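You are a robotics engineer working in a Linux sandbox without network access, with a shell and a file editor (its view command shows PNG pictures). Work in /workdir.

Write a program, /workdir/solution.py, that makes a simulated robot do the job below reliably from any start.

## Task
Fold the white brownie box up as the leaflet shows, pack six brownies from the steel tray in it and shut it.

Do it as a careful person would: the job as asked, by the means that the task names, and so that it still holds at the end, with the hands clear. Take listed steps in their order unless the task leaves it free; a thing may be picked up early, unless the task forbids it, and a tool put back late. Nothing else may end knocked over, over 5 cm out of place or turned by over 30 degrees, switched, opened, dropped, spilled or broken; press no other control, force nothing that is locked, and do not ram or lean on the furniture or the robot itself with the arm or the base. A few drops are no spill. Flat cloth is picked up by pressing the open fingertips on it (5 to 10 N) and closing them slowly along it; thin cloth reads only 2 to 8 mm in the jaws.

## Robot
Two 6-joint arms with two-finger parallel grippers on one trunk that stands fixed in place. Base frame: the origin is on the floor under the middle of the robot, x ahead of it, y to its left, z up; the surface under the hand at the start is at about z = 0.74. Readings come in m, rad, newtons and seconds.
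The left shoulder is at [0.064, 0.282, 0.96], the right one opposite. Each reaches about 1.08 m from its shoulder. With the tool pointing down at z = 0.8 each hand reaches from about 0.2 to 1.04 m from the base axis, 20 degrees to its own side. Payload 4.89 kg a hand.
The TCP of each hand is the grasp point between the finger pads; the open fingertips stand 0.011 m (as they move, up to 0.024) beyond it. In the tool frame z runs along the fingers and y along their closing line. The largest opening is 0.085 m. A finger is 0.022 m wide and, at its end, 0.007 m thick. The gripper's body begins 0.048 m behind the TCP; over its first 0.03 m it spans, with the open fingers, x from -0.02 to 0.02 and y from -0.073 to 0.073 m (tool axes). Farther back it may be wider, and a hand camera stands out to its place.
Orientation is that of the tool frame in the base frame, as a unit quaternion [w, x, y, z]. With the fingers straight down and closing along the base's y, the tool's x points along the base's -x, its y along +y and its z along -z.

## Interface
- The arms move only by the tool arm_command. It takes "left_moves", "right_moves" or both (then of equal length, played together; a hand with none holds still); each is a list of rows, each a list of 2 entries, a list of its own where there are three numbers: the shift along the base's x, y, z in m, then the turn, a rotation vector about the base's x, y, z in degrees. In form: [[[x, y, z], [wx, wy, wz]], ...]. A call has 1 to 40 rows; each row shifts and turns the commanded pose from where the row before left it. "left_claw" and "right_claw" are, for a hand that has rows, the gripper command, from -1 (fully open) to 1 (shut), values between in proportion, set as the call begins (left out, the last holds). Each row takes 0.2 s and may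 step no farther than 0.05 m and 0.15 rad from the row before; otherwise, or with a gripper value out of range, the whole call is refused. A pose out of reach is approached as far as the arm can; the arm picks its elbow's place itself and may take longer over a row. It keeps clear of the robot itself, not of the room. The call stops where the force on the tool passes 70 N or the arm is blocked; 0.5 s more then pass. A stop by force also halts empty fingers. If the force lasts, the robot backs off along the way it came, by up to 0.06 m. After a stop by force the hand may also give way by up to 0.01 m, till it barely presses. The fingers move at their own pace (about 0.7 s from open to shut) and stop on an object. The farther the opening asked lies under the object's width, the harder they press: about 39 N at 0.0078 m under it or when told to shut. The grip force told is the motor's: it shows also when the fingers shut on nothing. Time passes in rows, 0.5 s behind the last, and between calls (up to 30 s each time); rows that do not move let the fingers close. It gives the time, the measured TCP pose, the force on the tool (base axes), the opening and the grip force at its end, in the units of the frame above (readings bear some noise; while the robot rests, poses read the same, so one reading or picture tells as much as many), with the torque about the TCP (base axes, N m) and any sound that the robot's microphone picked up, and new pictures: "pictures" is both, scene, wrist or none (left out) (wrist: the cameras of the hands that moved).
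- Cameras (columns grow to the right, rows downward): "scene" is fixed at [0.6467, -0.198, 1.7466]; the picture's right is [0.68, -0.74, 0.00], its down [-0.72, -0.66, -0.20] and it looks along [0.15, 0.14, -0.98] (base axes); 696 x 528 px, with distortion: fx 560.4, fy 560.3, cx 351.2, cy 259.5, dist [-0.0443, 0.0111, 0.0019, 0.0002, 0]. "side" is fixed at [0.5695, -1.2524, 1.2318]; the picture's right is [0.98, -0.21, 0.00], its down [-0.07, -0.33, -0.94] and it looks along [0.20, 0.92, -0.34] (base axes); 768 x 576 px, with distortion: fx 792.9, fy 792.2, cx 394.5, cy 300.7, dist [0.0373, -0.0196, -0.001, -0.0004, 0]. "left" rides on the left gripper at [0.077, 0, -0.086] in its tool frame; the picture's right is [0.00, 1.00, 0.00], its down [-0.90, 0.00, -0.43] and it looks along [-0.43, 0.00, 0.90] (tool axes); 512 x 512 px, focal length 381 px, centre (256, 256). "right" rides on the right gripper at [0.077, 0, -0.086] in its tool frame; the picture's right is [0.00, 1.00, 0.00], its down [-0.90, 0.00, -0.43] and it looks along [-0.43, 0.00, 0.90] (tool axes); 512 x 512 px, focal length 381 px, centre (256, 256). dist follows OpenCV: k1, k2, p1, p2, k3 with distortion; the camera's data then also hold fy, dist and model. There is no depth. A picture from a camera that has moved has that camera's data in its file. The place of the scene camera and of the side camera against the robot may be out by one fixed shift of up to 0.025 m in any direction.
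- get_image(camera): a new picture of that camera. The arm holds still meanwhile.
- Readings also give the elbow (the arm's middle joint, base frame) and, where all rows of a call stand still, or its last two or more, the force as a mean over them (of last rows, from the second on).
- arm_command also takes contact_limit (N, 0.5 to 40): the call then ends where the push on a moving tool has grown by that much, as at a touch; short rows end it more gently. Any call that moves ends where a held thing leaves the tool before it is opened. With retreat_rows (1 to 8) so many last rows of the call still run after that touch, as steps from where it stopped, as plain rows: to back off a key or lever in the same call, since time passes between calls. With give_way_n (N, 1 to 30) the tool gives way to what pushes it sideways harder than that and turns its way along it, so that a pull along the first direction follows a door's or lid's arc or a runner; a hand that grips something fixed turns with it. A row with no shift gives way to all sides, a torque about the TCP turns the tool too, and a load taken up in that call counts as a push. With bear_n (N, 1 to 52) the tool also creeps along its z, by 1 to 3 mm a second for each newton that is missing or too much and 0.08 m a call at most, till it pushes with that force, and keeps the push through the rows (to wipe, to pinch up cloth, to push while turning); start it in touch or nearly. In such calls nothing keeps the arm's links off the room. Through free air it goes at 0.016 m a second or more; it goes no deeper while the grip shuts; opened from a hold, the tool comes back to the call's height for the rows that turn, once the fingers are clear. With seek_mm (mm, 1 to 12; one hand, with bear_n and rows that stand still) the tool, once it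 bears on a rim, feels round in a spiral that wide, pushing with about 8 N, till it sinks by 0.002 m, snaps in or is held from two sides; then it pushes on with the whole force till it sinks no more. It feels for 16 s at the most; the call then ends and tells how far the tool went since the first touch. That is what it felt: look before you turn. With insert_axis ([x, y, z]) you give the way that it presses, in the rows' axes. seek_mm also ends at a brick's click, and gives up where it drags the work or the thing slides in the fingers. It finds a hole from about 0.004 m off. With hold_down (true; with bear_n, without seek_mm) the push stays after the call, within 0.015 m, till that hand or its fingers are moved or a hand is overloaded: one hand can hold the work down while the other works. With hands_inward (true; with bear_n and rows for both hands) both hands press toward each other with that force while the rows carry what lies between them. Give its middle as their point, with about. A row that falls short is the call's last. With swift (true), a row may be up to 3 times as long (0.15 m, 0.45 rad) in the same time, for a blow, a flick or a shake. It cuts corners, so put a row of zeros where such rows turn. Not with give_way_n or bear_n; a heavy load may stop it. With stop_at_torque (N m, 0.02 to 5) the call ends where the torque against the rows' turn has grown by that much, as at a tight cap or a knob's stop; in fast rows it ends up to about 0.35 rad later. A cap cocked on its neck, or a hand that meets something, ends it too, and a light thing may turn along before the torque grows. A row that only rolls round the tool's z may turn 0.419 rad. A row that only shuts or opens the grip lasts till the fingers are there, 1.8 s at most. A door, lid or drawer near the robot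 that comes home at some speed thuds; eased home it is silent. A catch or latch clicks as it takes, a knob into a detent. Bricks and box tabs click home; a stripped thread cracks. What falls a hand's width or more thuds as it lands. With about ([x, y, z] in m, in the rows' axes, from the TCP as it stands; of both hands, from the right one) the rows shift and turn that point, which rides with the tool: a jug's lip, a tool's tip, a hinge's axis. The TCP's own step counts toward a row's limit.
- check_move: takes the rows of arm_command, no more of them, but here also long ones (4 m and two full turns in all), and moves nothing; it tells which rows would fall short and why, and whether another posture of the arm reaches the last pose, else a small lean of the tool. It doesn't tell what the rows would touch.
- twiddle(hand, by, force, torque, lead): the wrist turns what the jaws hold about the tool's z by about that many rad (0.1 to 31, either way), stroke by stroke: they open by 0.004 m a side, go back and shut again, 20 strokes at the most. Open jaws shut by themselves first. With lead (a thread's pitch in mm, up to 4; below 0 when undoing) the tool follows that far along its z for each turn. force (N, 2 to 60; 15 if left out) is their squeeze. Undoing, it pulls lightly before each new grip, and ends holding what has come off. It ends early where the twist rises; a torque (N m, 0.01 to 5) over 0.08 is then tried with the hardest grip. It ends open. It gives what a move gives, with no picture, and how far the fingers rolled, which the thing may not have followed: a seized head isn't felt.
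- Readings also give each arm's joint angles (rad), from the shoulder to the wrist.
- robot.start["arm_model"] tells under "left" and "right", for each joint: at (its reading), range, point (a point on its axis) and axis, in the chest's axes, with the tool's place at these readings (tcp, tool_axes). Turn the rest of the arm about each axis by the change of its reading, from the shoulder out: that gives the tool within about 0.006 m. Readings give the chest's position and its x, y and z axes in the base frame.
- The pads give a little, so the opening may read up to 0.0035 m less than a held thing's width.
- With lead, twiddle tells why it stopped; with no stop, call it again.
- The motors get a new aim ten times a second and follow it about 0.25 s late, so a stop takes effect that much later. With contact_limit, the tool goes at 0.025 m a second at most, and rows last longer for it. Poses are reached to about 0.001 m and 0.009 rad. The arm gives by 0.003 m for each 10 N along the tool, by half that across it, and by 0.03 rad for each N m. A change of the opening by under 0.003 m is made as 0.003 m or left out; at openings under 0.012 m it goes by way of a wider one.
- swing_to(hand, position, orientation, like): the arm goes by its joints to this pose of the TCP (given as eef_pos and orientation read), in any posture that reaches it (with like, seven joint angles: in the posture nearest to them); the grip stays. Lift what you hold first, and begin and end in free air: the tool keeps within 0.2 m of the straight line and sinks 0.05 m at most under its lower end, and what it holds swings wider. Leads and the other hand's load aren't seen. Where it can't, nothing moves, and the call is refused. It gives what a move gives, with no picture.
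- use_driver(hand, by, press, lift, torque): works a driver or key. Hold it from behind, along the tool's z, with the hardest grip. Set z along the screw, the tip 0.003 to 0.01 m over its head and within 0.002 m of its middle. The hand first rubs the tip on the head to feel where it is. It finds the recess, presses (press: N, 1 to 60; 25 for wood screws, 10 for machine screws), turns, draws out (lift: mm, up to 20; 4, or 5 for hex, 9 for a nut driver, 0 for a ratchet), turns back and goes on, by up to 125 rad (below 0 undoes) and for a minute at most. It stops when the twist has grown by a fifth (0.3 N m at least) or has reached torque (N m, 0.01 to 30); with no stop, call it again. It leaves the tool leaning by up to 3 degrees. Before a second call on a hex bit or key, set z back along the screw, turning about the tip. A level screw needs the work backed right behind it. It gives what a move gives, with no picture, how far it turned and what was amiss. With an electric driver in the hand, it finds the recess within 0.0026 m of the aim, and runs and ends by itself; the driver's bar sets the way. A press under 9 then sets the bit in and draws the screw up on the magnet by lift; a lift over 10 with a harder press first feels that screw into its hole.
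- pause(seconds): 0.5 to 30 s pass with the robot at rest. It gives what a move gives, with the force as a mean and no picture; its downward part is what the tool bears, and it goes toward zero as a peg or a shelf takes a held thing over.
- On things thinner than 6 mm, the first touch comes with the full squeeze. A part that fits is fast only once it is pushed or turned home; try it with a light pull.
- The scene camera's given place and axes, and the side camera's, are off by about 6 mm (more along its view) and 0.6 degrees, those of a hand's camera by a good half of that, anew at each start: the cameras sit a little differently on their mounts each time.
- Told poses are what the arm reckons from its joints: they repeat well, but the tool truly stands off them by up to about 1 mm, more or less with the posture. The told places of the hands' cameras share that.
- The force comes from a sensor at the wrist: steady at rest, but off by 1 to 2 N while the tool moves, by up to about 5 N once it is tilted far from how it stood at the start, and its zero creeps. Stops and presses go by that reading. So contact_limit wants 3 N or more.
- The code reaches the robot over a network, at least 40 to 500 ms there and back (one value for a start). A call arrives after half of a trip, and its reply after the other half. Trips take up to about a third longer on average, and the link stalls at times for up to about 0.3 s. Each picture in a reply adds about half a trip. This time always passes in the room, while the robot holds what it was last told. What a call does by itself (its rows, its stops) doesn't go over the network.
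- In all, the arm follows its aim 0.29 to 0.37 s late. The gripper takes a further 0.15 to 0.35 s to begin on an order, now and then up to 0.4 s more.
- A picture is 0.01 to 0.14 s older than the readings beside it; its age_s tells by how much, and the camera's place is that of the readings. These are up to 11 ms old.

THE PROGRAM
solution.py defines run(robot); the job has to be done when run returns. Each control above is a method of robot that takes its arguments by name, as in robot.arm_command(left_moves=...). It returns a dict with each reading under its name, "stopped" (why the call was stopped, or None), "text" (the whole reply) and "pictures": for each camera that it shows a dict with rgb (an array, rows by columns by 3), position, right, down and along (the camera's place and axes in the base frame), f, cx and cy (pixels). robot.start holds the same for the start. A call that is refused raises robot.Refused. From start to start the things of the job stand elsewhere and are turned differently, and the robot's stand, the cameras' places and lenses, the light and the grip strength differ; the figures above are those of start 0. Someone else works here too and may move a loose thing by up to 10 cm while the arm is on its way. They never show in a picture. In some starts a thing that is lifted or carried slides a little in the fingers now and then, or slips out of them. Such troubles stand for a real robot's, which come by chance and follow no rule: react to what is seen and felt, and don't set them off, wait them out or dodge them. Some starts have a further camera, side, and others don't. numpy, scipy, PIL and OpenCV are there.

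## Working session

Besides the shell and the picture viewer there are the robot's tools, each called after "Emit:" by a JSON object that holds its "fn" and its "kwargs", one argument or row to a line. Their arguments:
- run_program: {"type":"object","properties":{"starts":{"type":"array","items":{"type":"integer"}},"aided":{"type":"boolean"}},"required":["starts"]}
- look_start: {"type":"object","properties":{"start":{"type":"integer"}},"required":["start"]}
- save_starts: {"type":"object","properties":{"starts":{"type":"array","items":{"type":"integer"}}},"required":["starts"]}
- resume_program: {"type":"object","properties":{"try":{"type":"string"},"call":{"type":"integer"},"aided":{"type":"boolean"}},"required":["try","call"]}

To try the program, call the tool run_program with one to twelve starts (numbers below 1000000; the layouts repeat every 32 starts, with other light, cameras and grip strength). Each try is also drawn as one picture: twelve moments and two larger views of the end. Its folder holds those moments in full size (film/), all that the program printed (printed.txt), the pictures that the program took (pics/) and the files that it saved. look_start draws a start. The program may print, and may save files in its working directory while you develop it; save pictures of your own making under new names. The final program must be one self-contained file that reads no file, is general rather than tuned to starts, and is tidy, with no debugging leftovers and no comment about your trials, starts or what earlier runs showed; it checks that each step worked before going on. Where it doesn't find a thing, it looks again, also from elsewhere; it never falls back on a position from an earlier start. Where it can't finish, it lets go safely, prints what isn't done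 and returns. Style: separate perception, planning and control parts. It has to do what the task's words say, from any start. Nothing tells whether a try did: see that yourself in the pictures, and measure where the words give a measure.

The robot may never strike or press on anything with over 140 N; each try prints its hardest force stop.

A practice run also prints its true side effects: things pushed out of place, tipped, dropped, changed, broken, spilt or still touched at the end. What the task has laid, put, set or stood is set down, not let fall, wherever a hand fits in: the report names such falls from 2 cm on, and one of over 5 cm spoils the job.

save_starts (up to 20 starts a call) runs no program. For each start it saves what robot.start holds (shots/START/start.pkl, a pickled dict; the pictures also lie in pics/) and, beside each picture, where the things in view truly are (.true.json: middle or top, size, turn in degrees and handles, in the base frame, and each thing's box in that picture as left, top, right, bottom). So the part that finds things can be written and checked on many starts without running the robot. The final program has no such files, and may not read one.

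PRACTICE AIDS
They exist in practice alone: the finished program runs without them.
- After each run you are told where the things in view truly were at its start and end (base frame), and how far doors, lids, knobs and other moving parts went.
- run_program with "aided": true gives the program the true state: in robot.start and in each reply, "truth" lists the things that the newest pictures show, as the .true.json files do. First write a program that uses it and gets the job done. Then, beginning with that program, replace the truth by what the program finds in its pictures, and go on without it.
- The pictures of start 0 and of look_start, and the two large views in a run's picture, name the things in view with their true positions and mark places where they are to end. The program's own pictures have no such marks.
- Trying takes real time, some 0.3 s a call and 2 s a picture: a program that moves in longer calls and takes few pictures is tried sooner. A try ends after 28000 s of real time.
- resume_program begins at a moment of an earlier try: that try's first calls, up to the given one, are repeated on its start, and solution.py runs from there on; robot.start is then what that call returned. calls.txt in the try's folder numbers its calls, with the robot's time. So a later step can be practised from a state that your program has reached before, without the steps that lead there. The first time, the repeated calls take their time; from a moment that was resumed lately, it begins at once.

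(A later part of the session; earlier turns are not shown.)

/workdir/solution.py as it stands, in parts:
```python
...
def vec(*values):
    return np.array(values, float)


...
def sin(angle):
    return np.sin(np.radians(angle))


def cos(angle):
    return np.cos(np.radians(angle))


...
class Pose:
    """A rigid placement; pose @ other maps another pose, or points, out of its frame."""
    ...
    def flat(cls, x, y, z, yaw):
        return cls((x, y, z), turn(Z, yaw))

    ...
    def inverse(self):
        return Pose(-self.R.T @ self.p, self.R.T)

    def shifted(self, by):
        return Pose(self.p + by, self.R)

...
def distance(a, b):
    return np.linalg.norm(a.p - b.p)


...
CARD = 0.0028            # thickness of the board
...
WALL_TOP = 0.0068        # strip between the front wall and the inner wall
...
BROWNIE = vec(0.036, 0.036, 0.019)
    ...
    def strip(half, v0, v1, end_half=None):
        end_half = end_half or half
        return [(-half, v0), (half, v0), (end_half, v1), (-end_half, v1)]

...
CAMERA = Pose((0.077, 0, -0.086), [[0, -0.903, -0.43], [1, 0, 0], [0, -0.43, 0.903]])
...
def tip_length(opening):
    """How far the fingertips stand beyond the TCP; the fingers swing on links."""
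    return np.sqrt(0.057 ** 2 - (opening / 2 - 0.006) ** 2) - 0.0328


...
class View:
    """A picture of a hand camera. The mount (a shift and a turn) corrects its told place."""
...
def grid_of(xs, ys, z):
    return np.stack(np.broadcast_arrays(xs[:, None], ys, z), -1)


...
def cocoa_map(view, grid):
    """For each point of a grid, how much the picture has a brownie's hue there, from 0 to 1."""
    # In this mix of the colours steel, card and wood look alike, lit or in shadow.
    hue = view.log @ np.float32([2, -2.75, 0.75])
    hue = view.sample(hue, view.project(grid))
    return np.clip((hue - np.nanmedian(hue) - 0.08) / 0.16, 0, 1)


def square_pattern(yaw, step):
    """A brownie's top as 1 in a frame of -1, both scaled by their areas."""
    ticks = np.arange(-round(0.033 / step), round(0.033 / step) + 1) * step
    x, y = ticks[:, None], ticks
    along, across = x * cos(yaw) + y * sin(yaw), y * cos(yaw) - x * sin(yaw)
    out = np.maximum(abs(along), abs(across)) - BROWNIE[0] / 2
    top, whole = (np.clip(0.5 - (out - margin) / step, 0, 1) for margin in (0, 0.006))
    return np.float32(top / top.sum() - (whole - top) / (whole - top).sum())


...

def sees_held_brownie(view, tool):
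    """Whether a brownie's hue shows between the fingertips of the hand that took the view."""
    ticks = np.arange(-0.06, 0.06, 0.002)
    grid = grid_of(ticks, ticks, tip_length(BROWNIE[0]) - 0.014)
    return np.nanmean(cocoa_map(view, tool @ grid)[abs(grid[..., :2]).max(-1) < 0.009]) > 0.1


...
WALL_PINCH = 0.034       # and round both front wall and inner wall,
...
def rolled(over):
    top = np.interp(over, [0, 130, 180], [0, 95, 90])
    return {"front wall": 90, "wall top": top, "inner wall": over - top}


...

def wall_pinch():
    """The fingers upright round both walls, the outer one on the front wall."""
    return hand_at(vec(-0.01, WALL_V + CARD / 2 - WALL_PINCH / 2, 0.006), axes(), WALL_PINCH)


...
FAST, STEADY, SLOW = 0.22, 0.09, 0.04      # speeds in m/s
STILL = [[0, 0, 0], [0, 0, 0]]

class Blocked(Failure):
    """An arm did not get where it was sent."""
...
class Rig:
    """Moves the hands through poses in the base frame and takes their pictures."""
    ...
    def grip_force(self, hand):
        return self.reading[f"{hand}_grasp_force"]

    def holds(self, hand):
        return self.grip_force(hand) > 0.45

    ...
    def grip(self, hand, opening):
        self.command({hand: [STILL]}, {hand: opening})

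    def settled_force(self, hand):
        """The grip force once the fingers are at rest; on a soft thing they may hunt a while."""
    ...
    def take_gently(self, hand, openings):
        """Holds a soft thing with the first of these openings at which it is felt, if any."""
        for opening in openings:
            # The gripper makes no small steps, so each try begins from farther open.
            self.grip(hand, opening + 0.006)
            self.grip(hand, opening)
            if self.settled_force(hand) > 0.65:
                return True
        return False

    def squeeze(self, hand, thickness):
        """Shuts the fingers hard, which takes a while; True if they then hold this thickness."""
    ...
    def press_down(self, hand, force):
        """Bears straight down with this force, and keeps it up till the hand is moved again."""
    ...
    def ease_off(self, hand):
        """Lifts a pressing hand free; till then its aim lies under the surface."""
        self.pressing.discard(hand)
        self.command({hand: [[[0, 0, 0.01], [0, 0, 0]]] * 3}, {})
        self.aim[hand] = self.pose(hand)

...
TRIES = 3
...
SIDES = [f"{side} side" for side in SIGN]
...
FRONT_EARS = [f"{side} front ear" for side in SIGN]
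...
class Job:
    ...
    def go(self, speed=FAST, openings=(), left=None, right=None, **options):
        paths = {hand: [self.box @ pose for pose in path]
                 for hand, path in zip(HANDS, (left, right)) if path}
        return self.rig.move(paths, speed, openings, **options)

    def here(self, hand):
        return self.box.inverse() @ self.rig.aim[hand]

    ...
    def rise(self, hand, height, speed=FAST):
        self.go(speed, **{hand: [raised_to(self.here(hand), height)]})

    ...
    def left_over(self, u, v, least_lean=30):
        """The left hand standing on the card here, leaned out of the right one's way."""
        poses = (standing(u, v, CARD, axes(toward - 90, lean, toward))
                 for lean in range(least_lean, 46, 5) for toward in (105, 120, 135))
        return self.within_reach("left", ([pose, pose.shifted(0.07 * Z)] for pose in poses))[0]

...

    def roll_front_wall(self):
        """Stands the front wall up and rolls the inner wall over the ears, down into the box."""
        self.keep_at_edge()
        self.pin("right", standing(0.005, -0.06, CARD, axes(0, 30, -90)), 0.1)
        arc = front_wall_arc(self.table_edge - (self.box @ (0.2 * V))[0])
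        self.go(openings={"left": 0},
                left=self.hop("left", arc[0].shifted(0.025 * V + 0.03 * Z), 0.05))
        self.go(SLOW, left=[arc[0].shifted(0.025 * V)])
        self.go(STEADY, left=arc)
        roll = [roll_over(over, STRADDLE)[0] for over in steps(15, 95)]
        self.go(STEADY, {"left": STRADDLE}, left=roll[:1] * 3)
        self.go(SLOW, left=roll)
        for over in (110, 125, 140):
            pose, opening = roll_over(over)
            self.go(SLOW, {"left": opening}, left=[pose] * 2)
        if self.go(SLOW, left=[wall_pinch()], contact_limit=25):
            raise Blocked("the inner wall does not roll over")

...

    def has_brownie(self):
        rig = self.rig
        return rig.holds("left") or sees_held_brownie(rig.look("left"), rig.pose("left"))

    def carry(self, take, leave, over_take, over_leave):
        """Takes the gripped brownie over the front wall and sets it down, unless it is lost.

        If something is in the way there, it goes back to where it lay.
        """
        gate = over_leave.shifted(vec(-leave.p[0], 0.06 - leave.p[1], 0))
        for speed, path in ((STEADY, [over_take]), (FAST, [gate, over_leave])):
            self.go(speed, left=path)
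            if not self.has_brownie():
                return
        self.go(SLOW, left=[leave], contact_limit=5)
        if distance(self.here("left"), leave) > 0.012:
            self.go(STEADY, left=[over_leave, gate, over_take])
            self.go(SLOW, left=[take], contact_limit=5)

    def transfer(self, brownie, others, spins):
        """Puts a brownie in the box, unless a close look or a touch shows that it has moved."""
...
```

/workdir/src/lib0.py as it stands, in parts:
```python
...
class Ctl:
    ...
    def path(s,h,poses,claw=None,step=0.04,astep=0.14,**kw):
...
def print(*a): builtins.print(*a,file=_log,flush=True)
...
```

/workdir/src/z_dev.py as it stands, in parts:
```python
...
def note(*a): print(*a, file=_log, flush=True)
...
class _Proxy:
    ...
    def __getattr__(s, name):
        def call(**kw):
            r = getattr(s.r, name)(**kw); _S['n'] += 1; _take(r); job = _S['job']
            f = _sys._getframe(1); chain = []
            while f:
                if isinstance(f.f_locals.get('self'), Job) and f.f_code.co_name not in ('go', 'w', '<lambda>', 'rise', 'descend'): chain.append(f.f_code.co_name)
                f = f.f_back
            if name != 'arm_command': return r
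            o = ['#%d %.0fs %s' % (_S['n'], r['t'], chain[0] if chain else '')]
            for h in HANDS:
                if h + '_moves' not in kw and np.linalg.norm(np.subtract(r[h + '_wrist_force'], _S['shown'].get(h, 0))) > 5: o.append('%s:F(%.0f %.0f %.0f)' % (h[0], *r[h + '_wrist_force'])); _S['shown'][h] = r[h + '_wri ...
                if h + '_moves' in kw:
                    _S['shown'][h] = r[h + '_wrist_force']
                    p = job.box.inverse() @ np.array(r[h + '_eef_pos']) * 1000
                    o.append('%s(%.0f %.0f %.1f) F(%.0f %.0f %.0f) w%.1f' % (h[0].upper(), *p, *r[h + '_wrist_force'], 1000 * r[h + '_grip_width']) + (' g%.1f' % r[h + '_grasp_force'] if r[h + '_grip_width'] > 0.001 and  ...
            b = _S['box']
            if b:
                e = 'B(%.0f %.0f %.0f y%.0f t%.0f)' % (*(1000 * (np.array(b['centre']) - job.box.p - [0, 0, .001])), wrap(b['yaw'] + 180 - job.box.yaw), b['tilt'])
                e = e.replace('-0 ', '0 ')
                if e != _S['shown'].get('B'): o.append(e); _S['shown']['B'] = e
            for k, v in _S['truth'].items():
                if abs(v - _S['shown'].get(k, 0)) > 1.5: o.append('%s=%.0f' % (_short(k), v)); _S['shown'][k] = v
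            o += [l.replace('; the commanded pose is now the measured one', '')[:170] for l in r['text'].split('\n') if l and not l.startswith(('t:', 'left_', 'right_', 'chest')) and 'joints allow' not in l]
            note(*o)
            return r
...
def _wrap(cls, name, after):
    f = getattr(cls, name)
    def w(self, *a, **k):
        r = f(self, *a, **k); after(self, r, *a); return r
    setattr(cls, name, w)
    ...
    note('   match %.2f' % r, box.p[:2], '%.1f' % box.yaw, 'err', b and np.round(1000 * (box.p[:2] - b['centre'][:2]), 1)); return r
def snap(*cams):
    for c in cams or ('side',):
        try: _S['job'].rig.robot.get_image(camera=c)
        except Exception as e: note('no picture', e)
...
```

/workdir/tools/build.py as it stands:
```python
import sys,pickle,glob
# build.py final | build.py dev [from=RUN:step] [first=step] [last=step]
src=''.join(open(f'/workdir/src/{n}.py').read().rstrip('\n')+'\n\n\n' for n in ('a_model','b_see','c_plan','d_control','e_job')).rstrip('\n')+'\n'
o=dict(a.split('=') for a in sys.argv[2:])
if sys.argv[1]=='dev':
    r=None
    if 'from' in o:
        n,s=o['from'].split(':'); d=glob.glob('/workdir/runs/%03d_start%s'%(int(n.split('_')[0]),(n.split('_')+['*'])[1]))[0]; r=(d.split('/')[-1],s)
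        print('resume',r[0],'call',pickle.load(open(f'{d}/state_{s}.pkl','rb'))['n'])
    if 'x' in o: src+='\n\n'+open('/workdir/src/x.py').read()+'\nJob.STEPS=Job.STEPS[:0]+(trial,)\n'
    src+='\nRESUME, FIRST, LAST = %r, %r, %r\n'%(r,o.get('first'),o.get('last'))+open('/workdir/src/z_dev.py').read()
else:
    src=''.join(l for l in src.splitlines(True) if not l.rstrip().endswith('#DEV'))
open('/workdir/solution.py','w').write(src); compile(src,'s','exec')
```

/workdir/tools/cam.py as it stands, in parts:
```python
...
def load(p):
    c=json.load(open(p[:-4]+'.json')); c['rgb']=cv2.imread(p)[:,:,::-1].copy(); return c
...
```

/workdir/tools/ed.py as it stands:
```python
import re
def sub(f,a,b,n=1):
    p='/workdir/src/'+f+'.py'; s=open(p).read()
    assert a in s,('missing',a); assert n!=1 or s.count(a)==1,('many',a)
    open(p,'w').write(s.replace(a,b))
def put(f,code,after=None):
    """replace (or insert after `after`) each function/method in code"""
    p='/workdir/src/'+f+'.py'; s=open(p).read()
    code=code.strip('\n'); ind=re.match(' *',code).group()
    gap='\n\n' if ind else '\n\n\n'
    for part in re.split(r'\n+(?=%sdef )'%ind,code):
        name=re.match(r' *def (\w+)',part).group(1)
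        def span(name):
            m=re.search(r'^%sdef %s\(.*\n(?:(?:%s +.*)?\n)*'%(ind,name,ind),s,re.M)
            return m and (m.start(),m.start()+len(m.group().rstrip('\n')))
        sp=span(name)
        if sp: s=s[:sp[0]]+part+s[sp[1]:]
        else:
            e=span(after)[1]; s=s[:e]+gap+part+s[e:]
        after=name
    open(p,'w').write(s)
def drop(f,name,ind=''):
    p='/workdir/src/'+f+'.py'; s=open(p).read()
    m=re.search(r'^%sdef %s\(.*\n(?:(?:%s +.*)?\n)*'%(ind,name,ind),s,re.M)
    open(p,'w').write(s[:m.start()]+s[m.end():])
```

```bash
cd /workdir && grep -B3 " has " runs/063_start1012/log.txt | cut -c1-120; python3 tools/build.py final; cat > /tmp/h.py <<'E'
import pickle,sys,glob,re,numpy as np
sys.path.insert(0,'/workdir')
import solution as S
from PIL import Image
ims=[]
for run in ['063_start1012']+[d.split('/')[-1] for d in sorted(glob.glob('/workdir/runs/060_*')+glob.glob('/workdir/runs/058_*'))]:
    L={int(l.split()[0][1:]):l for l in open(f'/workdir/runs/{run}/log.txt') if l.startswith('#')}
    for p in sorted(glob.glob(f'/workdir/runs/{run}/v*.pkl')):
        n=int(p[-7:-4]); l=L.get(n-1,'')
        if 'carry' in l or 'look_from' not in l and re.search(r' w3\d',l):
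            d=pickle.load(open(p,'rb')); v=S.View(d['pic'],'left',d['mount'],[]); v.clear=d['clear'].astype(np.float32)
            tool=v.told@S.CAMERA.inverse()
            ticks=np.arange(-0.06,0.06,0.002); grid=S.grid_of(ticks,ticks,S.tip_length(0.036)-0.014)
            c=S.cocoa_map(v,tool@grid)[abs(grid[...,:2]).max(-1)<0.009]
            print(run,n,l[:70].strip(),'%.2f'%np.nanmean(c),np.isfinite(c).mean()); ims.append(np.asarray(Image.fromarray(v.rgb).resize((256,256))))
ims=ims[:12]; ims+=[ims[0]*0]*(-len(ims)%6)
Image.fromarray(np.vstack([np.hstack(ims[i:i+6]) for i in range(0,len(ims),6)])).save('/tmp/a.png')
E
python3 /tmp/h.py
```

```text
   INJECTED drop at 0.14
#265 522s transfer L(60 140 98.7) F(1 0 -1) w34.8
#266 524s transfer L(46 28 97.9) F(-0 -0 -0) w34.8
   has True
--
   INJECTED drop at 0.105
#303 573s transfer L(61 105 98.7) F(1 -1 -1) w34.8
#304 574s transfer L(-3 -31 97.8) F(1 -0 -2) w34.8
   has True
--
   INJECTED drop at 0.07
#340 626s transfer L(2 70 97.8) F(1 -0 -0) w34.8
#341 627s transfer L(-3 27 98.4) F(1 -0 -2) w34.8
   has True
--
   INJECTED drop at 0.0
#442 764s transfer L(-3 27 97.7) F(1 0 -1) w35.2
#443 764s transfer L(-3 28 98.9) F(0 -1 -1) w35.2
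   has True
063_start1012 267 #266 524s transfer L(46 28 97.9) F(-0 -0 -0) w34.8 0.23 1.0
063_start1012 283 #282 544s carry L(66 140 98.1) F(0 -0 -1) w35.6 0.24 1.0
063_start1012 305 #304 574s transfer L(-3 -31 97.8) F(1 -0 -2) w34.8 0.26 1.0
063_start1012 342 #341 627s transfer L(-3 27 98.4) F(1 -0 -2) w34.8 0.22 1.0
063_start1012 444 #443 764s transfer L(-3 28 98.9) F(0 -1 -1) w35.2 0.21 1.0
060_start1011 293 #292 588s carry L(-52 -31 97.1) F(-0 0 0) w35.6 0.89 1.0
060_start1012 231 #230 474s carry L(28 194 98.6) F(0 -0 -1) w35.6 0.31 1.0
060_start1012 305 #304 577s carry L(101 248 98.2) F(1 0 -1) w35.2 0.85 1.0
060_start1023 245 #244 500s carry L(46 28 97.8) F(-1 0 0) w34.7 0.92 1.0
```

View /tmp/a.png

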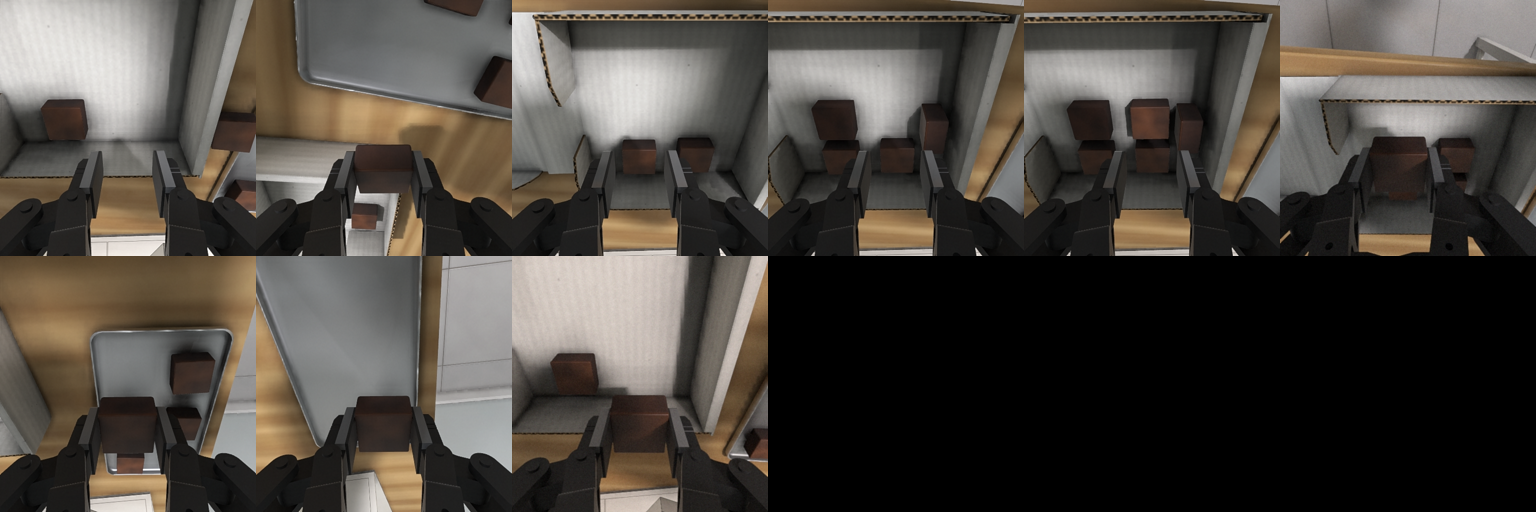

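```bash
cd /workdir && python3 - <<'E'
exec(open('tools/ed.py').read())
drop('b_see','sees_held_brownie')
drop('e_job','has_brownie','    ')
put('b_see','''
def top_pattern(width, yaw, step):
    """A brownie's top, of this width, as 1 in a frame of -1; both are scaled by their areas."""
    ticks = np.arange(-round(0.033 / step), round(0.033 / step) + 1) * step
    x, y = ticks[:, None], ticks
    along, across = x * cos(yaw) + y * sin(yaw), y * cos(yaw) - x * sin(yaw)
    out = np.maximum(abs(along) - BROWNIE[0] / 2, abs(across) - width / 2)
    top, whole = (np.clip(0.5 - (out - margin) / step, 0, 1) for margin in (0, 0.006))
    return np.float32(top / top.sum() - (whole - top) / (whole - top).sum())


def find_brownies(view, level, centre, span=0.2):
    """The places of the brownies, flat or on edge, that are in full view on this level."""
    step = 0.001
    ticks = np.arange(-span, span, step)
    grid = grid_of(centre[0] + ticks, centre[1] + ticks, level)
    # Only over a brownie's footprint does its hue show both at its foot and at its top.
    cocoa = np.minimum(*(cocoa_map(view, grid + height * Z) for height in (0.005, BROWNIE[2])))
    free, found = np.ones(cocoa.shape), []
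    for width, yaws in ((BROWNIE[1], range(-45, 45, 3)), (BROWNIE[2], range(-90, 90, 6))):
        scores = np.array([cv2.filter2D(np.nan_to_num(cocoa), -1, top_pattern(width, yaw, step))
                           for yaw in yaws])
        best = scores.max(0)
        while (best * free).max() > 0.55:
            i, j = np.unravel_index((best * free).argmax(), best.shape)
            radius = np.linalg.norm(grid - grid[i, j], axis=-1)
            if np.isfinite(cocoa[radius < 0.024]).mean() > 0.95:
                found.append(Pose.flat(*grid[i, j], yaws[scores[:, i, j].argmax()]))
            free[radius < 0.028] = 0
    return found
''',after='square_pattern')
drop('b_see','square_pattern')
put('e_job','''
    def carry(self, take, leave, over_take, over_leave):
        """Takes the gripped brownie over the front wall and sets it down.

        The hand goes back down if it no longer feels the brownie, or if the slot is blocked.
        """
        gate = over_leave.shifted(vec(-leave.p[0], 0.06 - leave.p[1], 0))
        self.go(STEADY, left=[over_take])
        if self.rig.settled_force("left") > FELT:
            self.go(left=[gate, over_leave])
            self.go(SLOW, left=[leave], contact_limit=5)
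            if distance(self.here("left"), leave) < 0.012:
                return
            self.go(STEADY, left=[over_leave, gate, over_take])
        self.go(SLOW, left=[take], contact_limit=5)
''')
put('e_job','''
    def free_tabs(self):
        """With the box pinned, the inner finger draws tabs that stick over the floor."""
        self.rig.grip("left", WALL_PINCH)
        self.go(SLOW, left=[wall_pinch()])
        self.rig.press_down("right", 30)
        self.go(SLOW, left=[wall_pinch().shifted(0.032 * V)], contact_limit=25)
        self.go(SLOW, left=[wall_squeeze()])

    def squeeze_walls(self):
        """The left fingers squeeze the inner wall up to the front wall; the box is left free."""
        for attempt in range(TRIES):
            if attempt:
                self.free_tabs()
            self.rig.ease_off("right")
            self.go(SLOW, left=[wall_squeeze()])
            if self.rig.squeeze("left", WALL_TOP + CARD):
                break
        else:
            raise Blocked("the inner wall does not come up to the front wall")
        self.folds.update(rolled(180), **dict.fromkeys(SIDES + FRONT_EARS, 90))
        self.rig.grip("left", WALL_PINCH)
        self.rise("left", 0.1, STEADY)
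        self.go(left=[self.left_over(0, 0.2).shifted(0.08 * Z)])
''',after='roll_front_wall')
put('c_plan','''
def wall_squeeze():
    """The same, but centred on the double wall as it is when finished."""
    return wall_pinch().shifted((WALL_PINCH - WALL_TOP - CARD) / 2 * V)
''',after='wall_pinch')
sub('d_control','STILL = [[','FELT = 0.45              # grip force in newtons from which something is between the fingers\nSTILL = [[')
sub('d_control','return self.grip_force(hand) > 0.45','return self.grip_force(hand) > FELT')
sub('d_control','if self.settled_force(hand) > 0.65:','if self.settled_force(hand) > 1.5 * FELT:')
s=open('src/z_dev.py').read()
s=s.replace("            if name != 'arm_command': return r\n","            if name == 'pause' and chain and chain[0] in ('squeeze_walls', 'carry', 'transfer'): note('   p w%.1f g%.1f' % (1000 * r['left_grip_width'], r['left_grasp_force']))\n            if name != 'arm_command': return r\n")
s=s.replace("def snap(*cams):","""def _seen(job, r):
    note('   seen', *['%.0f,%.0f' % tuple(1000 * p.p[:2]) for p in r], 'true', *['%.0f,%.0f,%.0f' % tuple(1000 * (job.box.inverse() @ np.array(b['centre']))) + ('/%d' % b['tilt'] if b['tilt'] else '') for b in _S['brownies']])
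_wrap(Job, 'look_at_brownies', _seen)
def snap(*cams):""")
open('src/z_dev.py','w').write(s)
E
python3 tools/build.py final; cat > /tmp/h.py <<'E'
import pickle,sys,glob,re,numpy as np,importlib.util,time
from multiprocessing import Pool
sys.path.insert(0,'/workdir'); sys.path.insert(0,'/workdir/backup')
import solution as S, solution_059 as O
S.cv2.setNumThreads(1)
def job(p):
    d=pickle.load(open(p,'rb')); v=S.View(d['pic'],d['hand'],d['mount'],[]); v.clear=d['clear'].astype(np.float32)
    box=S.Pose(*d['box']); c=box@S.vec(0.07,0.12,0) if d['hand']=='left' else box.p
    if d['hand']=='left' and not d['folds']: c=box.p+[0,.33,0]
    span=0.25 if d['hand']=='left' else 0.12
    a,b=O.find_brownies(v,0.744,c,span),S.find_brownies(v,0.744,c,span)
    T=d['brownies'] or []
    out=[]
    for x in b[len(a):]:
        k=min(T,key=lambda t:np.linalg.norm(x.p[:2]-t['centre'][:2])) if T else None
        out.append('%s at %s err %s tilt %s'%(p[14:],np.round(1000*(box.inverse()@x.p)[:2]),k and round(1000*np.linalg.norm(x.p[:2]-k['centre'][:2])),k and k['tilt']))
    return len(a),out
ps=[]
for d in sorted(glob.glob('/workdir/runs/05[03]_*')+glob.glob('/workdir/runs/06[03]_*')+glob.glob('/workdir/runs/04[6-9]_*')):
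    vs=sorted(glob.glob(d+'/v*.pkl'))
    for p in vs:
        x=pickle.load(open(p,'rb'))
        if 'brownies' in x and (x['hand']=='left' or 'lid' in x['folds']): ps.append(p)
with Pool(4) as P: R=P.map(job,ps)
print(len(ps),sum(r[0] for r in R),sum(len(r[1]) for r in R)); print('\n'.join([l for r in R for l in r[1]][:50]))
E
python3 /tmp/h.py 2>&1 | tail -52
```

```text
709 2390 44
047_start21/v202.pkl at [188. 186.] err 5 tilt 0
047_start21/v202.pkl at [120. 199.] err 3 tilt 0
047_start21/v214.pkl at [187. 185.] err 4 tilt 0
047_start21/v214.pkl at [119. 198.] err 3 tilt 0
047_start21/v229.pkl at [186. 184.] err 4 tilt 0
047_start30/v199.pkl at [220. 182.] err 4 tilt 0
047_start30/v210.pkl at [220. 182.] err 4 tilt 0
049_start3/v209.pkl at [184. 191.] err 3 tilt 0
050_start32/v210.pkl at [199. 184.] err 4 tilt 0
050_start34/v203.pkl at [212. 201.] err 3 tilt 0
053_start42/v207.pkl at [180. 191.] err 5 tilt 0
053_start43/v428.pkl at [125. 206.] err 4 tilt 0
053_start43/v445.pkl at [125. 206.] err 5 tilt 0
053_start43/v479.pkl at [124. 206.] err 4 tilt 0
053_start44/v208.pkl at [205. 187.] err 5 tilt 0
053_start46/v207.pkl at [181. 245.] err 5 tilt 0
053_start48/v207.pkl at [229. 181.] err 6 tilt 0
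060_start1012/v221.pkl at [102. 187.] err 1 tilt 0
060_start1012/v347.pkl at [-4. -7.] err 24 tilt 0
060_start1012/v347.pkl at [53. -7.] err 24 tilt 0
060_start1023/v269.pkl at [ 89. 258.] err 7 tilt 0
063_start1012/v236.pkl at [102. 187.] err 1 tilt 0
063_start1012/v346.pkl at [ 9. 58.] err 4 tilt 90
063_start1012/v348.pkl at [ 6. 55.] err 7 tilt 90
063_start1012/v350.pkl at [11. 64.] err 4 tilt 90
063_start1012/v352.pkl at [ 6. 54.] err 8 tilt 90
063_start1012/v354.pkl at [12. 53.] err 10 tilt 90
063_start1012/v378.pkl at [10. 58.] err 4 tilt 90
063_start1012/v380.pkl at [ 7. 56.] err 6 tilt 90
063_start1012/v382.pkl at [11. 65.] err 4 tilt 90
063_start1012/v384.pkl at [ 6. 54.] err 8 tilt 90
063_start1012/v386.pkl at [12. 53.] err 10 tilt 90
063_start1012/v420.pkl at [ 9. 59.] err 3 tilt 90
063_start1012/v422.pkl at [ 7. 55.] err 7 tilt 90
063_start1012/v424.pkl at [12. 64.] err 5 tilt 90
063_start1012/v426.pkl at [ 6. 54.] err 8 tilt 90
063_start1012/v428.pkl at [12. 53.] err 10 tilt 90
063_start1012/v448.pkl at [10. 58.] err 4 tilt 90
063_start1012/v452.pkl at [11. 64.] err 4 tilt 90
063_start1012/v473.pkl at [10. 58.] err 4 tilt 90
063_start1012/v477.pkl at [11. 64.] err 4 tilt 90
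063_start1012/v483.pkl at [ 9. 59.] err 3 tilt 90
063_start1012/v487.pkl at [11. 64.] err 4 tilt 90
063_start1012/v493.pkl at [10. 58.] err 4 tilt 90
```

```bash
cd /workdir && python3 tools/build.py dev && cat >> solution.py <<'E'
_sq = Rig.squeeze
def _weak(rig, hand, t):
    if not _S.get('inj') and int(rig.robot.start['right_eef_pos'][0] * 1e4) % 3 == 0:
        _S['inj'] = 1; note('INJECTED weak squeeze'); rig.grip(hand, 0.019); return False
    return _sq(rig, hand, t)
Rig.squeeze = _weak
E
python3 tools/mock.py 3 8 2>&1 | tail -3
```

```text
3 t559 ; 8 t574 ; 
```

Emit:
{"fn": "run_program", "kwargs": {
  "starts": [2016,2017,2018,2019,2020,2021,2022,2023,2024,2025,2026,2027],
  "aided": true
}}

```text
start 2016: the program ran to its end; ended at 681 s after 353 calls; force stops 0; side effects: none; picture: runs/064_start2016/film.png
truly, at the start (base frame, m): white brownie box middle [0.817, -0.154, 0.741], turned -179.0 degrees; brownie middle [0.82, 0.176, 0.753], turned -90.0 degrees; white brownie box inside top [0.817, -0.155, 0.743], turned -179.0 degrees; brownie middle [0.888, 0.173, 0.753], turned -93.0 degrees; brownie middle [0.752, 0.18, 0.753], turned -96.0 degrees; brownie middle [0.817, 0.116, 0.753], turned -96.0 degrees; brownie middle [0.749, 0.12, 0.753], turned -93.0 degrees; brownie middle [0.885, 0.113, 0.753], turned -90.0 degrees; white brownie box right back ear middle [0.705, -0.272, 0.741], turned to 0.0 degrees (shut 90.0, open 0.0); white brownie box right side middle [0.704, -0.155, 0.741], turned to 0.0 degrees (shut 90.0, open 0.0); white brownie box right lid wing middle [0.717, -0.389, 0.741], turned to 0.0 degrees (shut 90.0, open 0.0); white brownie box right front ear middle [0.703, -0.037, 0.741], turned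 to -0.0 degrees (shut 90.0, open 0.0); white brownie box back wall middle [0.818, -0.272, 0.741], turned to -0.0 degrees (shut 90.0, open 0.0); white brownie box lid middle [0.82, -0.385, 0.741], turned to 0.0 degrees (shut 90.0, open 0.0); steel tray middle [0.818, 0.146, 0.745], turned -93.0 degrees; white brownie box front wall middle [0.816, -0.035, 0.741], turned to -0.0 degrees (shut 90.0, open 0.0)
truly, at the end (base frame, m): white brownie box middle [0.695, -0.082, 0.741], turned -176.0 degrees; brownie middle [0.748, -0.109, 0.752], turned -85.0 degrees; white brownie box inside top [0.695, -0.084, 0.743], turned -176.0 degrees; brownie middle [0.745, -0.05, 0.752], turned -85.0 degrees; brownie middle [0.7, -0.113, 0.752], turned -85.0 degrees; brownie middle [0.695, -0.054, 0.752], turned -85.0 degrees; brownie middle [0.651, -0.117, 0.752], turned -85.0 degrees; brownie middle [0.647, -0.058, 0.752], turned -85.0 degrees; white brownie box lid middle [0.695, -0.089, 0.794], turned to 92.7 degrees (shut 90.0, open 0.0); white brownie box wall top middle [0.688, 0.006, 0.794], turned to 93.8 degrees (shut 90.0, open 0.0); steel tray middle [0.818, 0.146, 0.745], turned -93.0 degrees; white brownie box right lid wing middle [0.613, -0.092, 0.773], turned to 89.9 degrees (shut 90.0, open 0.0); white brownie box lid flap middle [0.689, -0.002, 0.772], turned to 87.0 degrees (shut 90.0, open 0.0); white brownie box right side middle [0.609, -0.089, 0.768], turned to 90.4 degrees (shut 90.0, open 0.0); white brownie box left lid wing middle [0.777, -0.08, 0.773], turned to 89.6 degrees (shut 90.0, open 0.0); white brownie box inner wall middle [0.688, 0.002, 0.768], turned to 85.4 degrees (shut 90.0, open 0.0)
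truly, parts that move: white brownie box right back ear turns from 90 (shut) to 0 (open) degrees: 0 at the start, -78.9 to 149 on the way, 89.5 at the end; white brownie box right side turns from 90 (shut) to 0 (open) degrees: 0 at the start, 0 to 161.2 on the way, 90.4 at the end; white brownie box right lid wing turns from 90 (shut) to 0 (open) degrees: 0 at the start, 0 to 172 on the way, 89.9 at the end; white brownie box right front ear turns from 90 (shut) to 0 (open) degrees: -0 at the start, -78.9 to 152.1 on the way, 89.6 at the end; white brownie box back wall turns from 90 (shut) to 0 (open) degrees: -0 at the start, -0.3 to 90.5 on the way, 87.6 at the end; white brownie box lid turns from 90 (shut) to 0 (open) degrees: 0 at the start, -2.4 to 92.7 on the way, 92.7 at the end; white brownie box front wall turns from 90 (shut) to 0 (open) degrees: -0 at the start, -0 to 90.6 on the way, 89.5 at the end; white brownie box left back ear turns from 90 (shut) to 0 (open) degrees: 0 at the start, -78.6 to 150.4 on the way, 89.5 at the end

start 2017: the program ran to its end; ended at 753 s after 359 calls; force stops 0; side effects: none; picture: runs/064_start2017/film.png
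truly, at the start (base frame, m): white brownie box middle [0.841, -0.052, 0.741], turned 156.0 degrees; brownie middle [0.82, 0.271, 0.753], turned -80.0 degrees; white brownie box inside top [0.84, -0.053, 0.743], turned 156.0 degrees; brownie middle [0.887, 0.279, 0.753], turned -83.0 degrees; brownie middle [0.894, 0.22, 0.753], turned -80.0 degrees; brownie middle [0.826, 0.212, 0.753], turned -86.0 degrees; brownie middle [0.752, 0.264, 0.753], turned -86.0 degrees; brownie middle [0.759, 0.204, 0.753], turned -83.0 degrees; white brownie box right back ear middle [0.69, -0.112, 0.741], turned to 0.0 degrees (shut 90.0, open 0.0); white brownie box right lid wing middle [0.651, -0.223, 0.741], turned to 0.0 degrees (shut 90.0, open 0.0); white brownie box right side middle [0.738, -0.005, 0.741], turned to 0.0 degrees (shut 90.0, open 0.0); white brownie box back wall middle [0.792, -0.16, 0.741], turned to -0.0 degrees (shut 90.0, open 0.0); white brownie box lid middle [0.746, -0.262, 0.741], turned to 0.0 degrees (shut 90.0, open 0.0); steel tray middle [0.823, 0.242, 0.745], turned -83.0 degrees; white brownie box right front ear middle [0.786, 0.102, 0.741], turned to -0.0 degrees (shut 90.0, open 0.0)
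truly, at the end (base frame, m): white brownie box middle [0.749, 0.01, 0.741], turned -179.0 degrees; brownie middle [0.799, -0.02, 0.752], turned -88.0 degrees; white brownie box inside top [0.749, 0.009, 0.743], turned -179.0 degrees; brownie middle [0.797, 0.039, 0.752], turned -89.0 degrees; brownie middle [0.749, -0.02, 0.752], turned -88.0 degrees; brownie middle [0.748, 0.038, 0.752], turned -89.0 degrees; brownie middle [0.7, -0.022, 0.752], turned -89.0 degrees; brownie middle [0.699, 0.037, 0.752], turned -89.0 degrees; steel tray middle [0.823, 0.241, 0.745], turned -83.0 degrees; white brownie box lid middle [0.749, 0.003, 0.794], turned to 92.4 degrees (shut 90.0, open 0.0); white brownie box wall top middle [0.747, 0.099, 0.794], turned to 93.7 degrees (shut 90.0, open 0.0); white brownie box right lid wing middle [0.667, 0.005, 0.774], turned to 90.1 degrees (shut 90.0, open 0.0); white brownie box lid flap middle [0.747, 0.091, 0.772], turned to 87.3 degrees (shut 90.0, open 0.0); white brownie box right side middle [0.662, 0.008, 0.768], turned to 90.0 degrees (shut 90.0, open 0.0); white brownie box left lid wing middle [0.831, 0.009, 0.774], turned to 90.0 degrees (shut 90.0, open 0.0); white brownie box inner wall middle [0.747, 0.095, 0.768], turned to 85.5 degrees (shut 90.0, open 0.0)
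truly, parts that move: white brownie box right back ear turns from 90 (shut) to 0 (open) degrees: 0 at the start, -78.1 to 149.4 on the way, 89.5 at the end; white brownie box right lid wing turns from 90 (shut) to 0 (open) degrees: 0 at the start, 0 to 172 on the way, 90.1 at the end; white brownie box right side turns from 90 (shut) to 0 (open) degrees: 0 at the start, 0 to 160.9 on the way, 90 at the end; white brownie box back wall turns from 90 (shut) to 0 (open) degrees: -0 at the start, -0.6 to 90.5 on the way, 87.6 at the end; white brownie box lid turns from 90 (shut) to 0 (open) degrees: 0 at the start, -2.3 to 92.4 on the way, 92.4 at the end; white brownie box right front ear turns from 90 (shut) to 0 (open) degrees: -0 at the start, -78.1 to 150.8 on the way, 89.6 at the end; white brownie box left back ear turns from 90 (shut) to 0 (open) degrees: 0 at the start, -78 to 151.5 on the way, 89.5 at the end; white brownie box left lid wing turns from 90 (shut) to 0 (open) degrees: 0 at the start, 0 to 172 on the way, 90 at the end

start 2018: the program ran to its end; ended at 709 s after 375 calls; force stops 0; side effects: none; picture: runs/064_start2018/film.png
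truly, at the start (base frame, m): white brownie box middle [0.807, -0.14, 0.741], turned -173.0 degrees; brownie middle [0.815, 0.116, 0.753], turned -85.0 degrees; white brownie box inside top [0.807, -0.142, 0.743], turned -173.0 degrees; brownie middle [0.946, 0.187, 0.753], turned -85.0 degrees; brownie middle [0.81, 0.176, 0.753], turned -88.0 degrees; brownie middle [0.878, 0.182, 0.753], turned -82.0 degrees; brownie middle [0.883, 0.122, 0.753], turned -88.0 degrees; brownie middle [0.951, 0.128, 0.753], turned -82.0 degrees; white brownie box right side middle [0.695, -0.154, 0.741], turned to 0.0 degrees (shut 90.0, open 0.0); white brownie box right front ear middle [0.68, -0.038, 0.741], turned to -0.0 degrees (shut 90.0, open 0.0); white brownie box right back ear middle [0.71, -0.271, 0.741], turned to 0.0 degrees (shut 90.0, open 0.0); steel tray middle [0.88, 0.152, 0.745], turned -85.0 degrees; white brownie box right lid wing middle [0.735, -0.386, 0.741], turned to 0.0 degrees (shut 90.0, open 0.0); white brownie box front wall middle [0.792, -0.023, 0.741], turned to -0.0 degrees (shut 90.0, open 0.0); white brownie box back wall middle [0.822, -0.257, 0.741], turned to -0.0 degrees (shut 90.0, open 0.0); white brownie box inner wall middle [0.785, 0.036, 0.741], turned to -0.0 degrees (shut 90.0, open 0.0)
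truly, at the end (base frame, m): white brownie box middle [0.747, -0.075, 0.741], turned -178.0 degrees; brownie middle [0.799, -0.106, 0.752], turned -87.0 degrees; white brownie box inside top [0.747, -0.076, 0.743], turned -178.0 degrees; brownie middle [0.798, -0.044, 0.752], turned -87.0 degrees; brownie middle [0.75, -0.106, 0.752], turned -87.0 degrees; brownie middle [0.749, -0.047, 0.752], turned -87.0 degrees; brownie middle [0.701, -0.108, 0.752], turned -87.0 degrees; brownie middle [0.699, -0.05, 0.752], turned -88.0 degrees; white brownie box lid middle [0.748, -0.082, 0.794], turned to 92.8 degrees (shut 90.0, open 0.0); white brownie box wall top middle [0.743, 0.014, 0.794], turned to 93.6 degrees (shut 90.0, open 0.0); steel tray middle [0.88, 0.152, 0.745], turned -85.0 degrees; white brownie box right lid wing middle [0.665, -0.082, 0.773], turned to 89.4 degrees (shut 90.0, open 0.0); white brownie box lid flap middle [0.744, 0.005, 0.771], turned to 86.9 degrees (shut 90.0, open 0.0); white brownie box right side middle [0.661, -0.078, 0.768], turned to 90.2 degrees (shut 90.0, open 0.0); white brownie box left lid wing middle [0.83, -0.075, 0.773], turned to 89.0 degrees (shut 90.0, open 0.0); white brownie box inner wall middle [0.744, 0.01, 0.768], turned to 85.6 degrees (shut 90.0, open 0.0)
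truly, parts that move: white brownie box right side turns from 90 (shut) to 0 (open) degrees: 0 at the start, 0 to 160.5 on the way, 90.2 at the end; white brownie box right front ear turns from 90 (shut) to 0 (open) degrees: -0 at the start, -76.8 to 151.4 on the way, 89.6 at the end; white brownie box right back ear turns from 90 (shut) to 0 (open) degrees: 0 at the start, -76.7 to 150.3 on the way, 89.5 at the end; white brownie box right lid wing turns from 90 (shut) to 0 (open) degrees: 0 at the start, 0 to 172 on the way, 89.4 at the end; white brownie box front wall turns from 90 (shut) to 0 (open) degrees: -0 at the start, -0.1 to 90.5 on the way, 89.5 at the end; white brownie box back wall turns from 90 (shut) to 0 (open) degrees: -0 at the start, -0.2 to 90.5 on the way, 87.6 at the end; white brownie box inner wall turns from 90 (shut) to 0 (open) degrees: -0 at the start, -0 to 109.4 on the way, 85.6 at the end; white brownie box lid turns from 90 (shut) to 0 (open) degrees: 0 at the start, -2.4 to 92.8 on the way, 92.8 at the end

start 2019: the program ran to its end; ended at 741 s after 377 calls; force stops 0; side effects: none; picture: runs/064_start2019/film.png
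truly, at the start (base frame, m): white brownie box middle [0.819, -0.061, 0.741], turned 172.0 degrees; brownie middle [0.91, 0.233, 0.753], turned -93.0 degrees; white brownie box inside top [0.818, -0.063, 0.743], turned 172.0 degrees; brownie middle [0.977, 0.226, 0.753], turned -96.0 degrees; brownie middle [0.842, 0.241, 0.753], turned -99.0 degrees; brownie middle [0.836, 0.181, 0.753], turned -96.0 degrees; brownie middle [0.903, 0.174, 0.753], turned -99.0 degrees; brownie middle [0.971, 0.166, 0.753], turned -93.0 degrees; white brownie box right back ear middle [0.691, -0.163, 0.741], turned to 0.0 degrees (shut 90.0, open 0.0); white brownie box right lid wing middle [0.686, -0.28, 0.741], turned to 0.0 degrees (shut 90.0, open 0.0); white brownie box right side middle [0.707, -0.046, 0.741], turned to -0.0 degrees (shut 90.0, open 0.0); white brownie box right front ear middle [0.722, 0.07, 0.741], turned to -0.0 degrees (shut 90.0, open 0.0); white brownie box back wall middle [0.803, -0.179, 0.741], turned to -0.0 degrees (shut 90.0, open 0.0); white brownie box lid middle [0.788, -0.291, 0.741], turned to 0.0 degrees (shut 90.0, open 0.0); white brownie box lid flap middle [0.774, -0.398, 0.741], turned to 0.0 degrees (shut 90.0, open 0.0); white brownie box inner wall middle [0.842, 0.115, 0.741], turned to -0.0 degrees (shut 90.0, open 0.0)
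truly, at the end (base frame, m): white brownie box middle [0.795, -0.026, 0.741], turned -178.0 degrees; brownie middle [0.844, -0.058, 0.752], turned 2.0 degrees; white brownie box inside top [0.796, -0.028, 0.743], turned -178.0 degrees; brownie middle [0.844, 0.002, 0.752], turned -88.0 degrees; brownie middle [0.797, -0.059, 0.752], turned -88.0 degrees; brownie middle [0.795, -0.002, 0.752], turned -88.0 degrees; brownie middle [0.749, -0.061, 0.752], turned -89.0 degrees; brownie middle [0.746, -0.003, 0.752], turned -89.0 degrees; white brownie box lid middle [0.796, -0.033, 0.794], turned to 92.6 degrees (shut 90.0, open 0.0); steel tray middle [0.906, 0.203, 0.745], turned -96.0 degrees; white brownie box wall top middle [0.793, 0.063, 0.794], turned to 93.8 degrees (shut 90.0, open 0.0); white brownie box right lid wing middle [0.714, -0.032, 0.773], turned to 89.8 degrees (shut 90.0, open 0.0); white brownie box lid flap middle [0.793, 0.054, 0.772], turned to 87.1 degrees (shut 90.0, open 0.0); white brownie box right side middle [0.709, -0.029, 0.768], turned to 90.0 degrees (shut 90.0, open 0.0); white brownie box left lid wing middle [0.877, -0.027, 0.773], turned to 90.1 degrees (shut 90.0, open 0.0); white brownie box inner wall middle [0.793, 0.059, 0.768], turned to 85.5 degrees (shut 90.0, open 0.0)
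truly, parts that move: white brownie box right back ear turns from 90 (shut) to 0 (open) degrees: 0 at the start, -77.7 to 149.9 on the way, 89.5 at the end; white brownie box right lid wing turns from 90 (shut) to 0 (open) degrees: 0 at the start, 0 to 172 on the way, 89.8 at the end; white brownie box right side turns from 90 (shut) to 0 (open) degrees: -0 at the start, -0.3 to 160.8 on the way, 90 at the end; white brownie box right front ear turns from 90 (shut) to 0 (open) degrees: -0 at the start, -77.7 to 150.9 on the way, 89.6 at the end; white brownie box back wall turns from 90 (shut) to 0 (open) degrees: -0 at the start, -0.6 to 90.5 on the way, 87.6 at the end; white brownie box lid turns from 90 (shut) to 0 (open) degrees: 0 at the start, -2.4 to 92.6 on the way, 92.6 at the end; white brownie box lid flap turns from 90 (shut) to 0 (open) degrees: 0 at the start, -1.5 to 97.7 on the way, 87.1 at the end; white brownie box inner wall turns from 90 (shut) to 0 (open) degrees: -0 at the start, -0 to 108.9 on the way, 85.5 at the end

start 2020: the program ran to its end; ended at 786 s after 373 calls; force stops 0; side effects: none; picture: runs/064_start2020/film.png
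truly, at the start (base frame, m): white brownie box middle [0.801, -0.195, 0.741], turned -158.0 degrees; brownie middle [0.704, 0.084, 0.753], turned -103.0 degrees; white brownie box inside top [0.802, -0.197, 0.743], turned -158.0 degrees; brownie middle [0.718, 0.142, 0.753], turned -106.0 degrees; brownie middle [0.85, 0.111, 0.753], turned -103.0 degrees; brownie middle [0.836, 0.053, 0.753], turned -100.0 degrees; brownie middle [0.77, 0.068, 0.753], turned -106.0 degrees; brownie middle [0.784, 0.127, 0.753], turned -100.0 degrees; white brownie box right side middle [0.696, -0.238, 0.741], turned to 0.0 degrees (shut 90.0, open 0.0); white brownie box right front ear middle [0.652, -0.129, 0.741], turned to -0.0 degrees (shut 90.0, open 0.0); steel tray middle [0.777, 0.098, 0.745], turned -103.0 degrees; white brownie box right back ear middle [0.74, -0.346, 0.741], turned to 0.0 degrees (shut 90.0, open 0.0); white brownie box front wall middle [0.757, -0.085, 0.741], turned to -0.0 degrees (shut 90.0, open 0.0)
truly, at the end (base frame, m): white brownie box middle [0.747, -0.145, 0.741], turned -176.0 degrees; brownie middle [0.802, -0.174, 0.752], turned -85.0 degrees; white brownie box inside top [0.747, -0.147, 0.743], turned -176.0 degrees; brownie middle [0.797, -0.115, 0.752], turned -85.0 degrees; brownie middle [0.752, -0.178, 0.752], turned -86.0 degrees; brownie middle [0.746, -0.119, 0.752], turned -86.0 degrees; brownie middle [0.703, -0.182, 0.752], turned -85.0 degrees; brownie middle [0.698, -0.122, 0.752], turned -85.0 degrees; steel tray middle [0.777, 0.098, 0.745], turned -103.0 degrees; white brownie box lid middle [0.748, -0.152, 0.794], turned to 92.7 degrees (shut 90.0, open 0.0); white brownie box wall top middle [0.74, -0.057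, 0.794], turned to 93.8 degrees (shut 90.0, open 0.0); white brownie box right lid wing middle [0.666, -0.155, 0.773], turned to 90.3 degrees (shut 90.0, open 0.0); white brownie box lid flap middle [0.741, -0.065, 0.771], turned to 87.0 degrees (shut 90.0, open 0.0); white brownie box right side middle [0.661, -0.152, 0.768], turned to 90.4 degrees (shut 90.0, open 0.0); white brownie box left lid wing middle [0.829, -0.143, 0.773], turned to 90.4 degrees (shut 90.0, open 0.0); white brownie box inner wall middle [0.741, -0.061, 0.768], turned to 85.4 degrees (shut 90.0, open 0.0)
truly, parts that move: white brownie box right side turns from 90 (shut) to 0 (open) degrees: 0 at the start, 0 to 160.9 on the way, 90.4 at the end; white brownie box right front ear turns from 90 (shut) to 0 (open) degrees: -0 at the start, -78.1 to 150.2 on the way, 89.6 at the end; white brownie box right back ear turns from 90 (shut) to 0 (open) degrees: 0 at the start, -78.1 to 148.2 on the way, 89.5 at the end; white brownie box front wall turns from 90 (shut) to 0 (open) degrees: -0 at the start, -0 to 90.5 on the way, 89.5 at the end; white brownie box back wall turns from 90 (shut) to 0 (open) degrees: -0 at the start, -0.2 to 90.5 on the way, 87.6 at the end; white brownie box right lid wing turns from 90 (shut) to 0 (open) degrees: 0 at the start, 0 to 172 on the way, 90.3 at the end; white brownie box lid turns from 90 (shut) to 0 (open) degrees: 0 at the start, -2.4 to 92.7 on the way, 92.7 at the end; white brownie box wall top turns from 90 (shut) to 0 (open) degrees: -0 at the start, -0.1 to 98.1 on the way, 93.8 at the end

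start 2021: the program ran to its end; ended at 721 s after 357 calls; force stops 0; side effects: none; picture: runs/064_start2021/film.png
truly, at the start (base frame, m): white brownie box middle [0.764, -0.193, 0.741], turned 173.0 degrees; brownie middle [0.682, 0.191, 0.753], turned -97.0 degrees; white brownie box inside top [0.763, -0.195, 0.743], turned 173.0 degrees; brownie middle [0.75, 0.186, 0.753], turned -91.0 degrees; brownie middle [0.745, 0.126, 0.753], turned -97.0 degrees; brownie middle [0.813, 0.121, 0.753], turned -91.0 degrees; brownie middle [0.677, 0.131, 0.753], turned -94.0 degrees; brownie middle [0.817, 0.181, 0.753], turned -94.0 degrees; white brownie box right side middle [0.651, -0.18, 0.741], turned to 0.0 degrees (shut 90.0, open 0.0); steel tray middle [0.747, 0.156, 0.745], turned -94.0 degrees; white brownie box right back ear middle [0.638, -0.297, 0.741], turned to 0.0 degrees (shut 90.0, open 0.0); white brownie box right front ear middle [0.665, -0.063, 0.741], turned to -0.0 degrees (shut 90.0, open 0.0); white brownie box back wall middle [0.75, -0.311, 0.741], turned to -0.0 degrees (shut 90.0, open 0.0); white brownie box right lid wing middle [0.634, -0.414, 0.741], turned to 0.0 degrees (shut 90.0, open 0.0); white brownie box front wall middle [0.778, -0.076, 0.741], turned to -0.0 degrees (shut 90.0, open 0.0); white brownie box wall top middle [0.781, -0.046, 0.741], turned to -0.0 degrees (shut 90.0, open 0.0)
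truly, at the end (base frame, m): white brownie box middle [0.698, -0.071, 0.741], turned -177.0 degrees; brownie middle [0.751, -0.099, 0.752], turned -86.0 degrees; white brownie box inside top [0.698, -0.073, 0.743], turned -177.0 degrees; brownie middle [0.747, -0.04, 0.752], turned 4.0 degrees; brownie middle [0.701, -0.102, 0.752], turned -87.0 degrees; brownie middle [0.699, -0.043, 0.752], turned -87.0 degrees; brownie middle [0.652, -0.105, 0.752], turned -87.0 degrees; brownie middle [0.649, -0.046, 0.752], turned -87.0 degrees; steel tray middle [0.747, 0.156, 0.745], turned -94.0 degrees; white brownie box lid middle [0.698, -0.079, 0.794], turned to 92.6 degrees (shut 90.0, open 0.0); white brownie box wall top middle [0.694, 0.017, 0.794], turned to 93.7 degrees (shut 90.0, open 0.0); white brownie box right lid wing middle [0.616, -0.079, 0.773], turned to 89.9 degrees (shut 90.0, open 0.0); white brownie box right side middle [0.612, -0.076, 0.768], turned to 90.0 degrees (shut 90.0, open 0.0); white brownie box lid flap middle [0.694, 0.009, 0.772], turned to 87.2 degrees (shut 90.0, open 0.0); white brownie box left lid wing middle [0.78, -0.071, 0.773], turned to 89.9 degrees (shut 90.0, open 0.0); white brownie box inner wall middle [0.694, 0.013, 0.768], turned to 85.5 degrees (shut 90.0, open 0.0)
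truly, parts that move: white brownie box right side turns from 90 (shut) to 0 (open) degrees: 0 at the start, 0 to 160.8 on the way, 90 at the end; white brownie box right back ear turns from 90 (shut) to 0 (open) degrees: 0 at the start, -77.6 to 150 on the way, 89.5 at the end; white brownie box right front ear turns from 90 (shut) to 0 (open) degrees: -0 at the start, -77.7 to 154 on the way, 89.6 at the end; white brownie box back wall turns from 90 (shut) to 0 (open) degrees: -0 at the start, -0.5 to 90.5 on the way, 87.6 at the end; white brownie box right lid wing turns from 90 (shut) to 0 (open) degrees: 0 at the start, 0 to 172 on the way, 89.9 at the end; white brownie box front wall turns from 90 (shut) to 0 (open) degrees: -0 at the start, -0.5 to 90.5 on the way, 89.5 at the end; white brownie box wall top turns from 90 (shut) to 0 (open) degrees: -0 at the start, -0.1 to 98.2 on the way, 93.7 at the end; white brownie box lid turns from 90 (shut) to 0 (open) degrees: 0 at the start, -2.3 to 92.6 on the way, 92.6 at the end

start 2022: the program ran to its end; ended at 723 s after 354 calls; force stops 0; side effects: none; picture: runs/064_start2022/film.png
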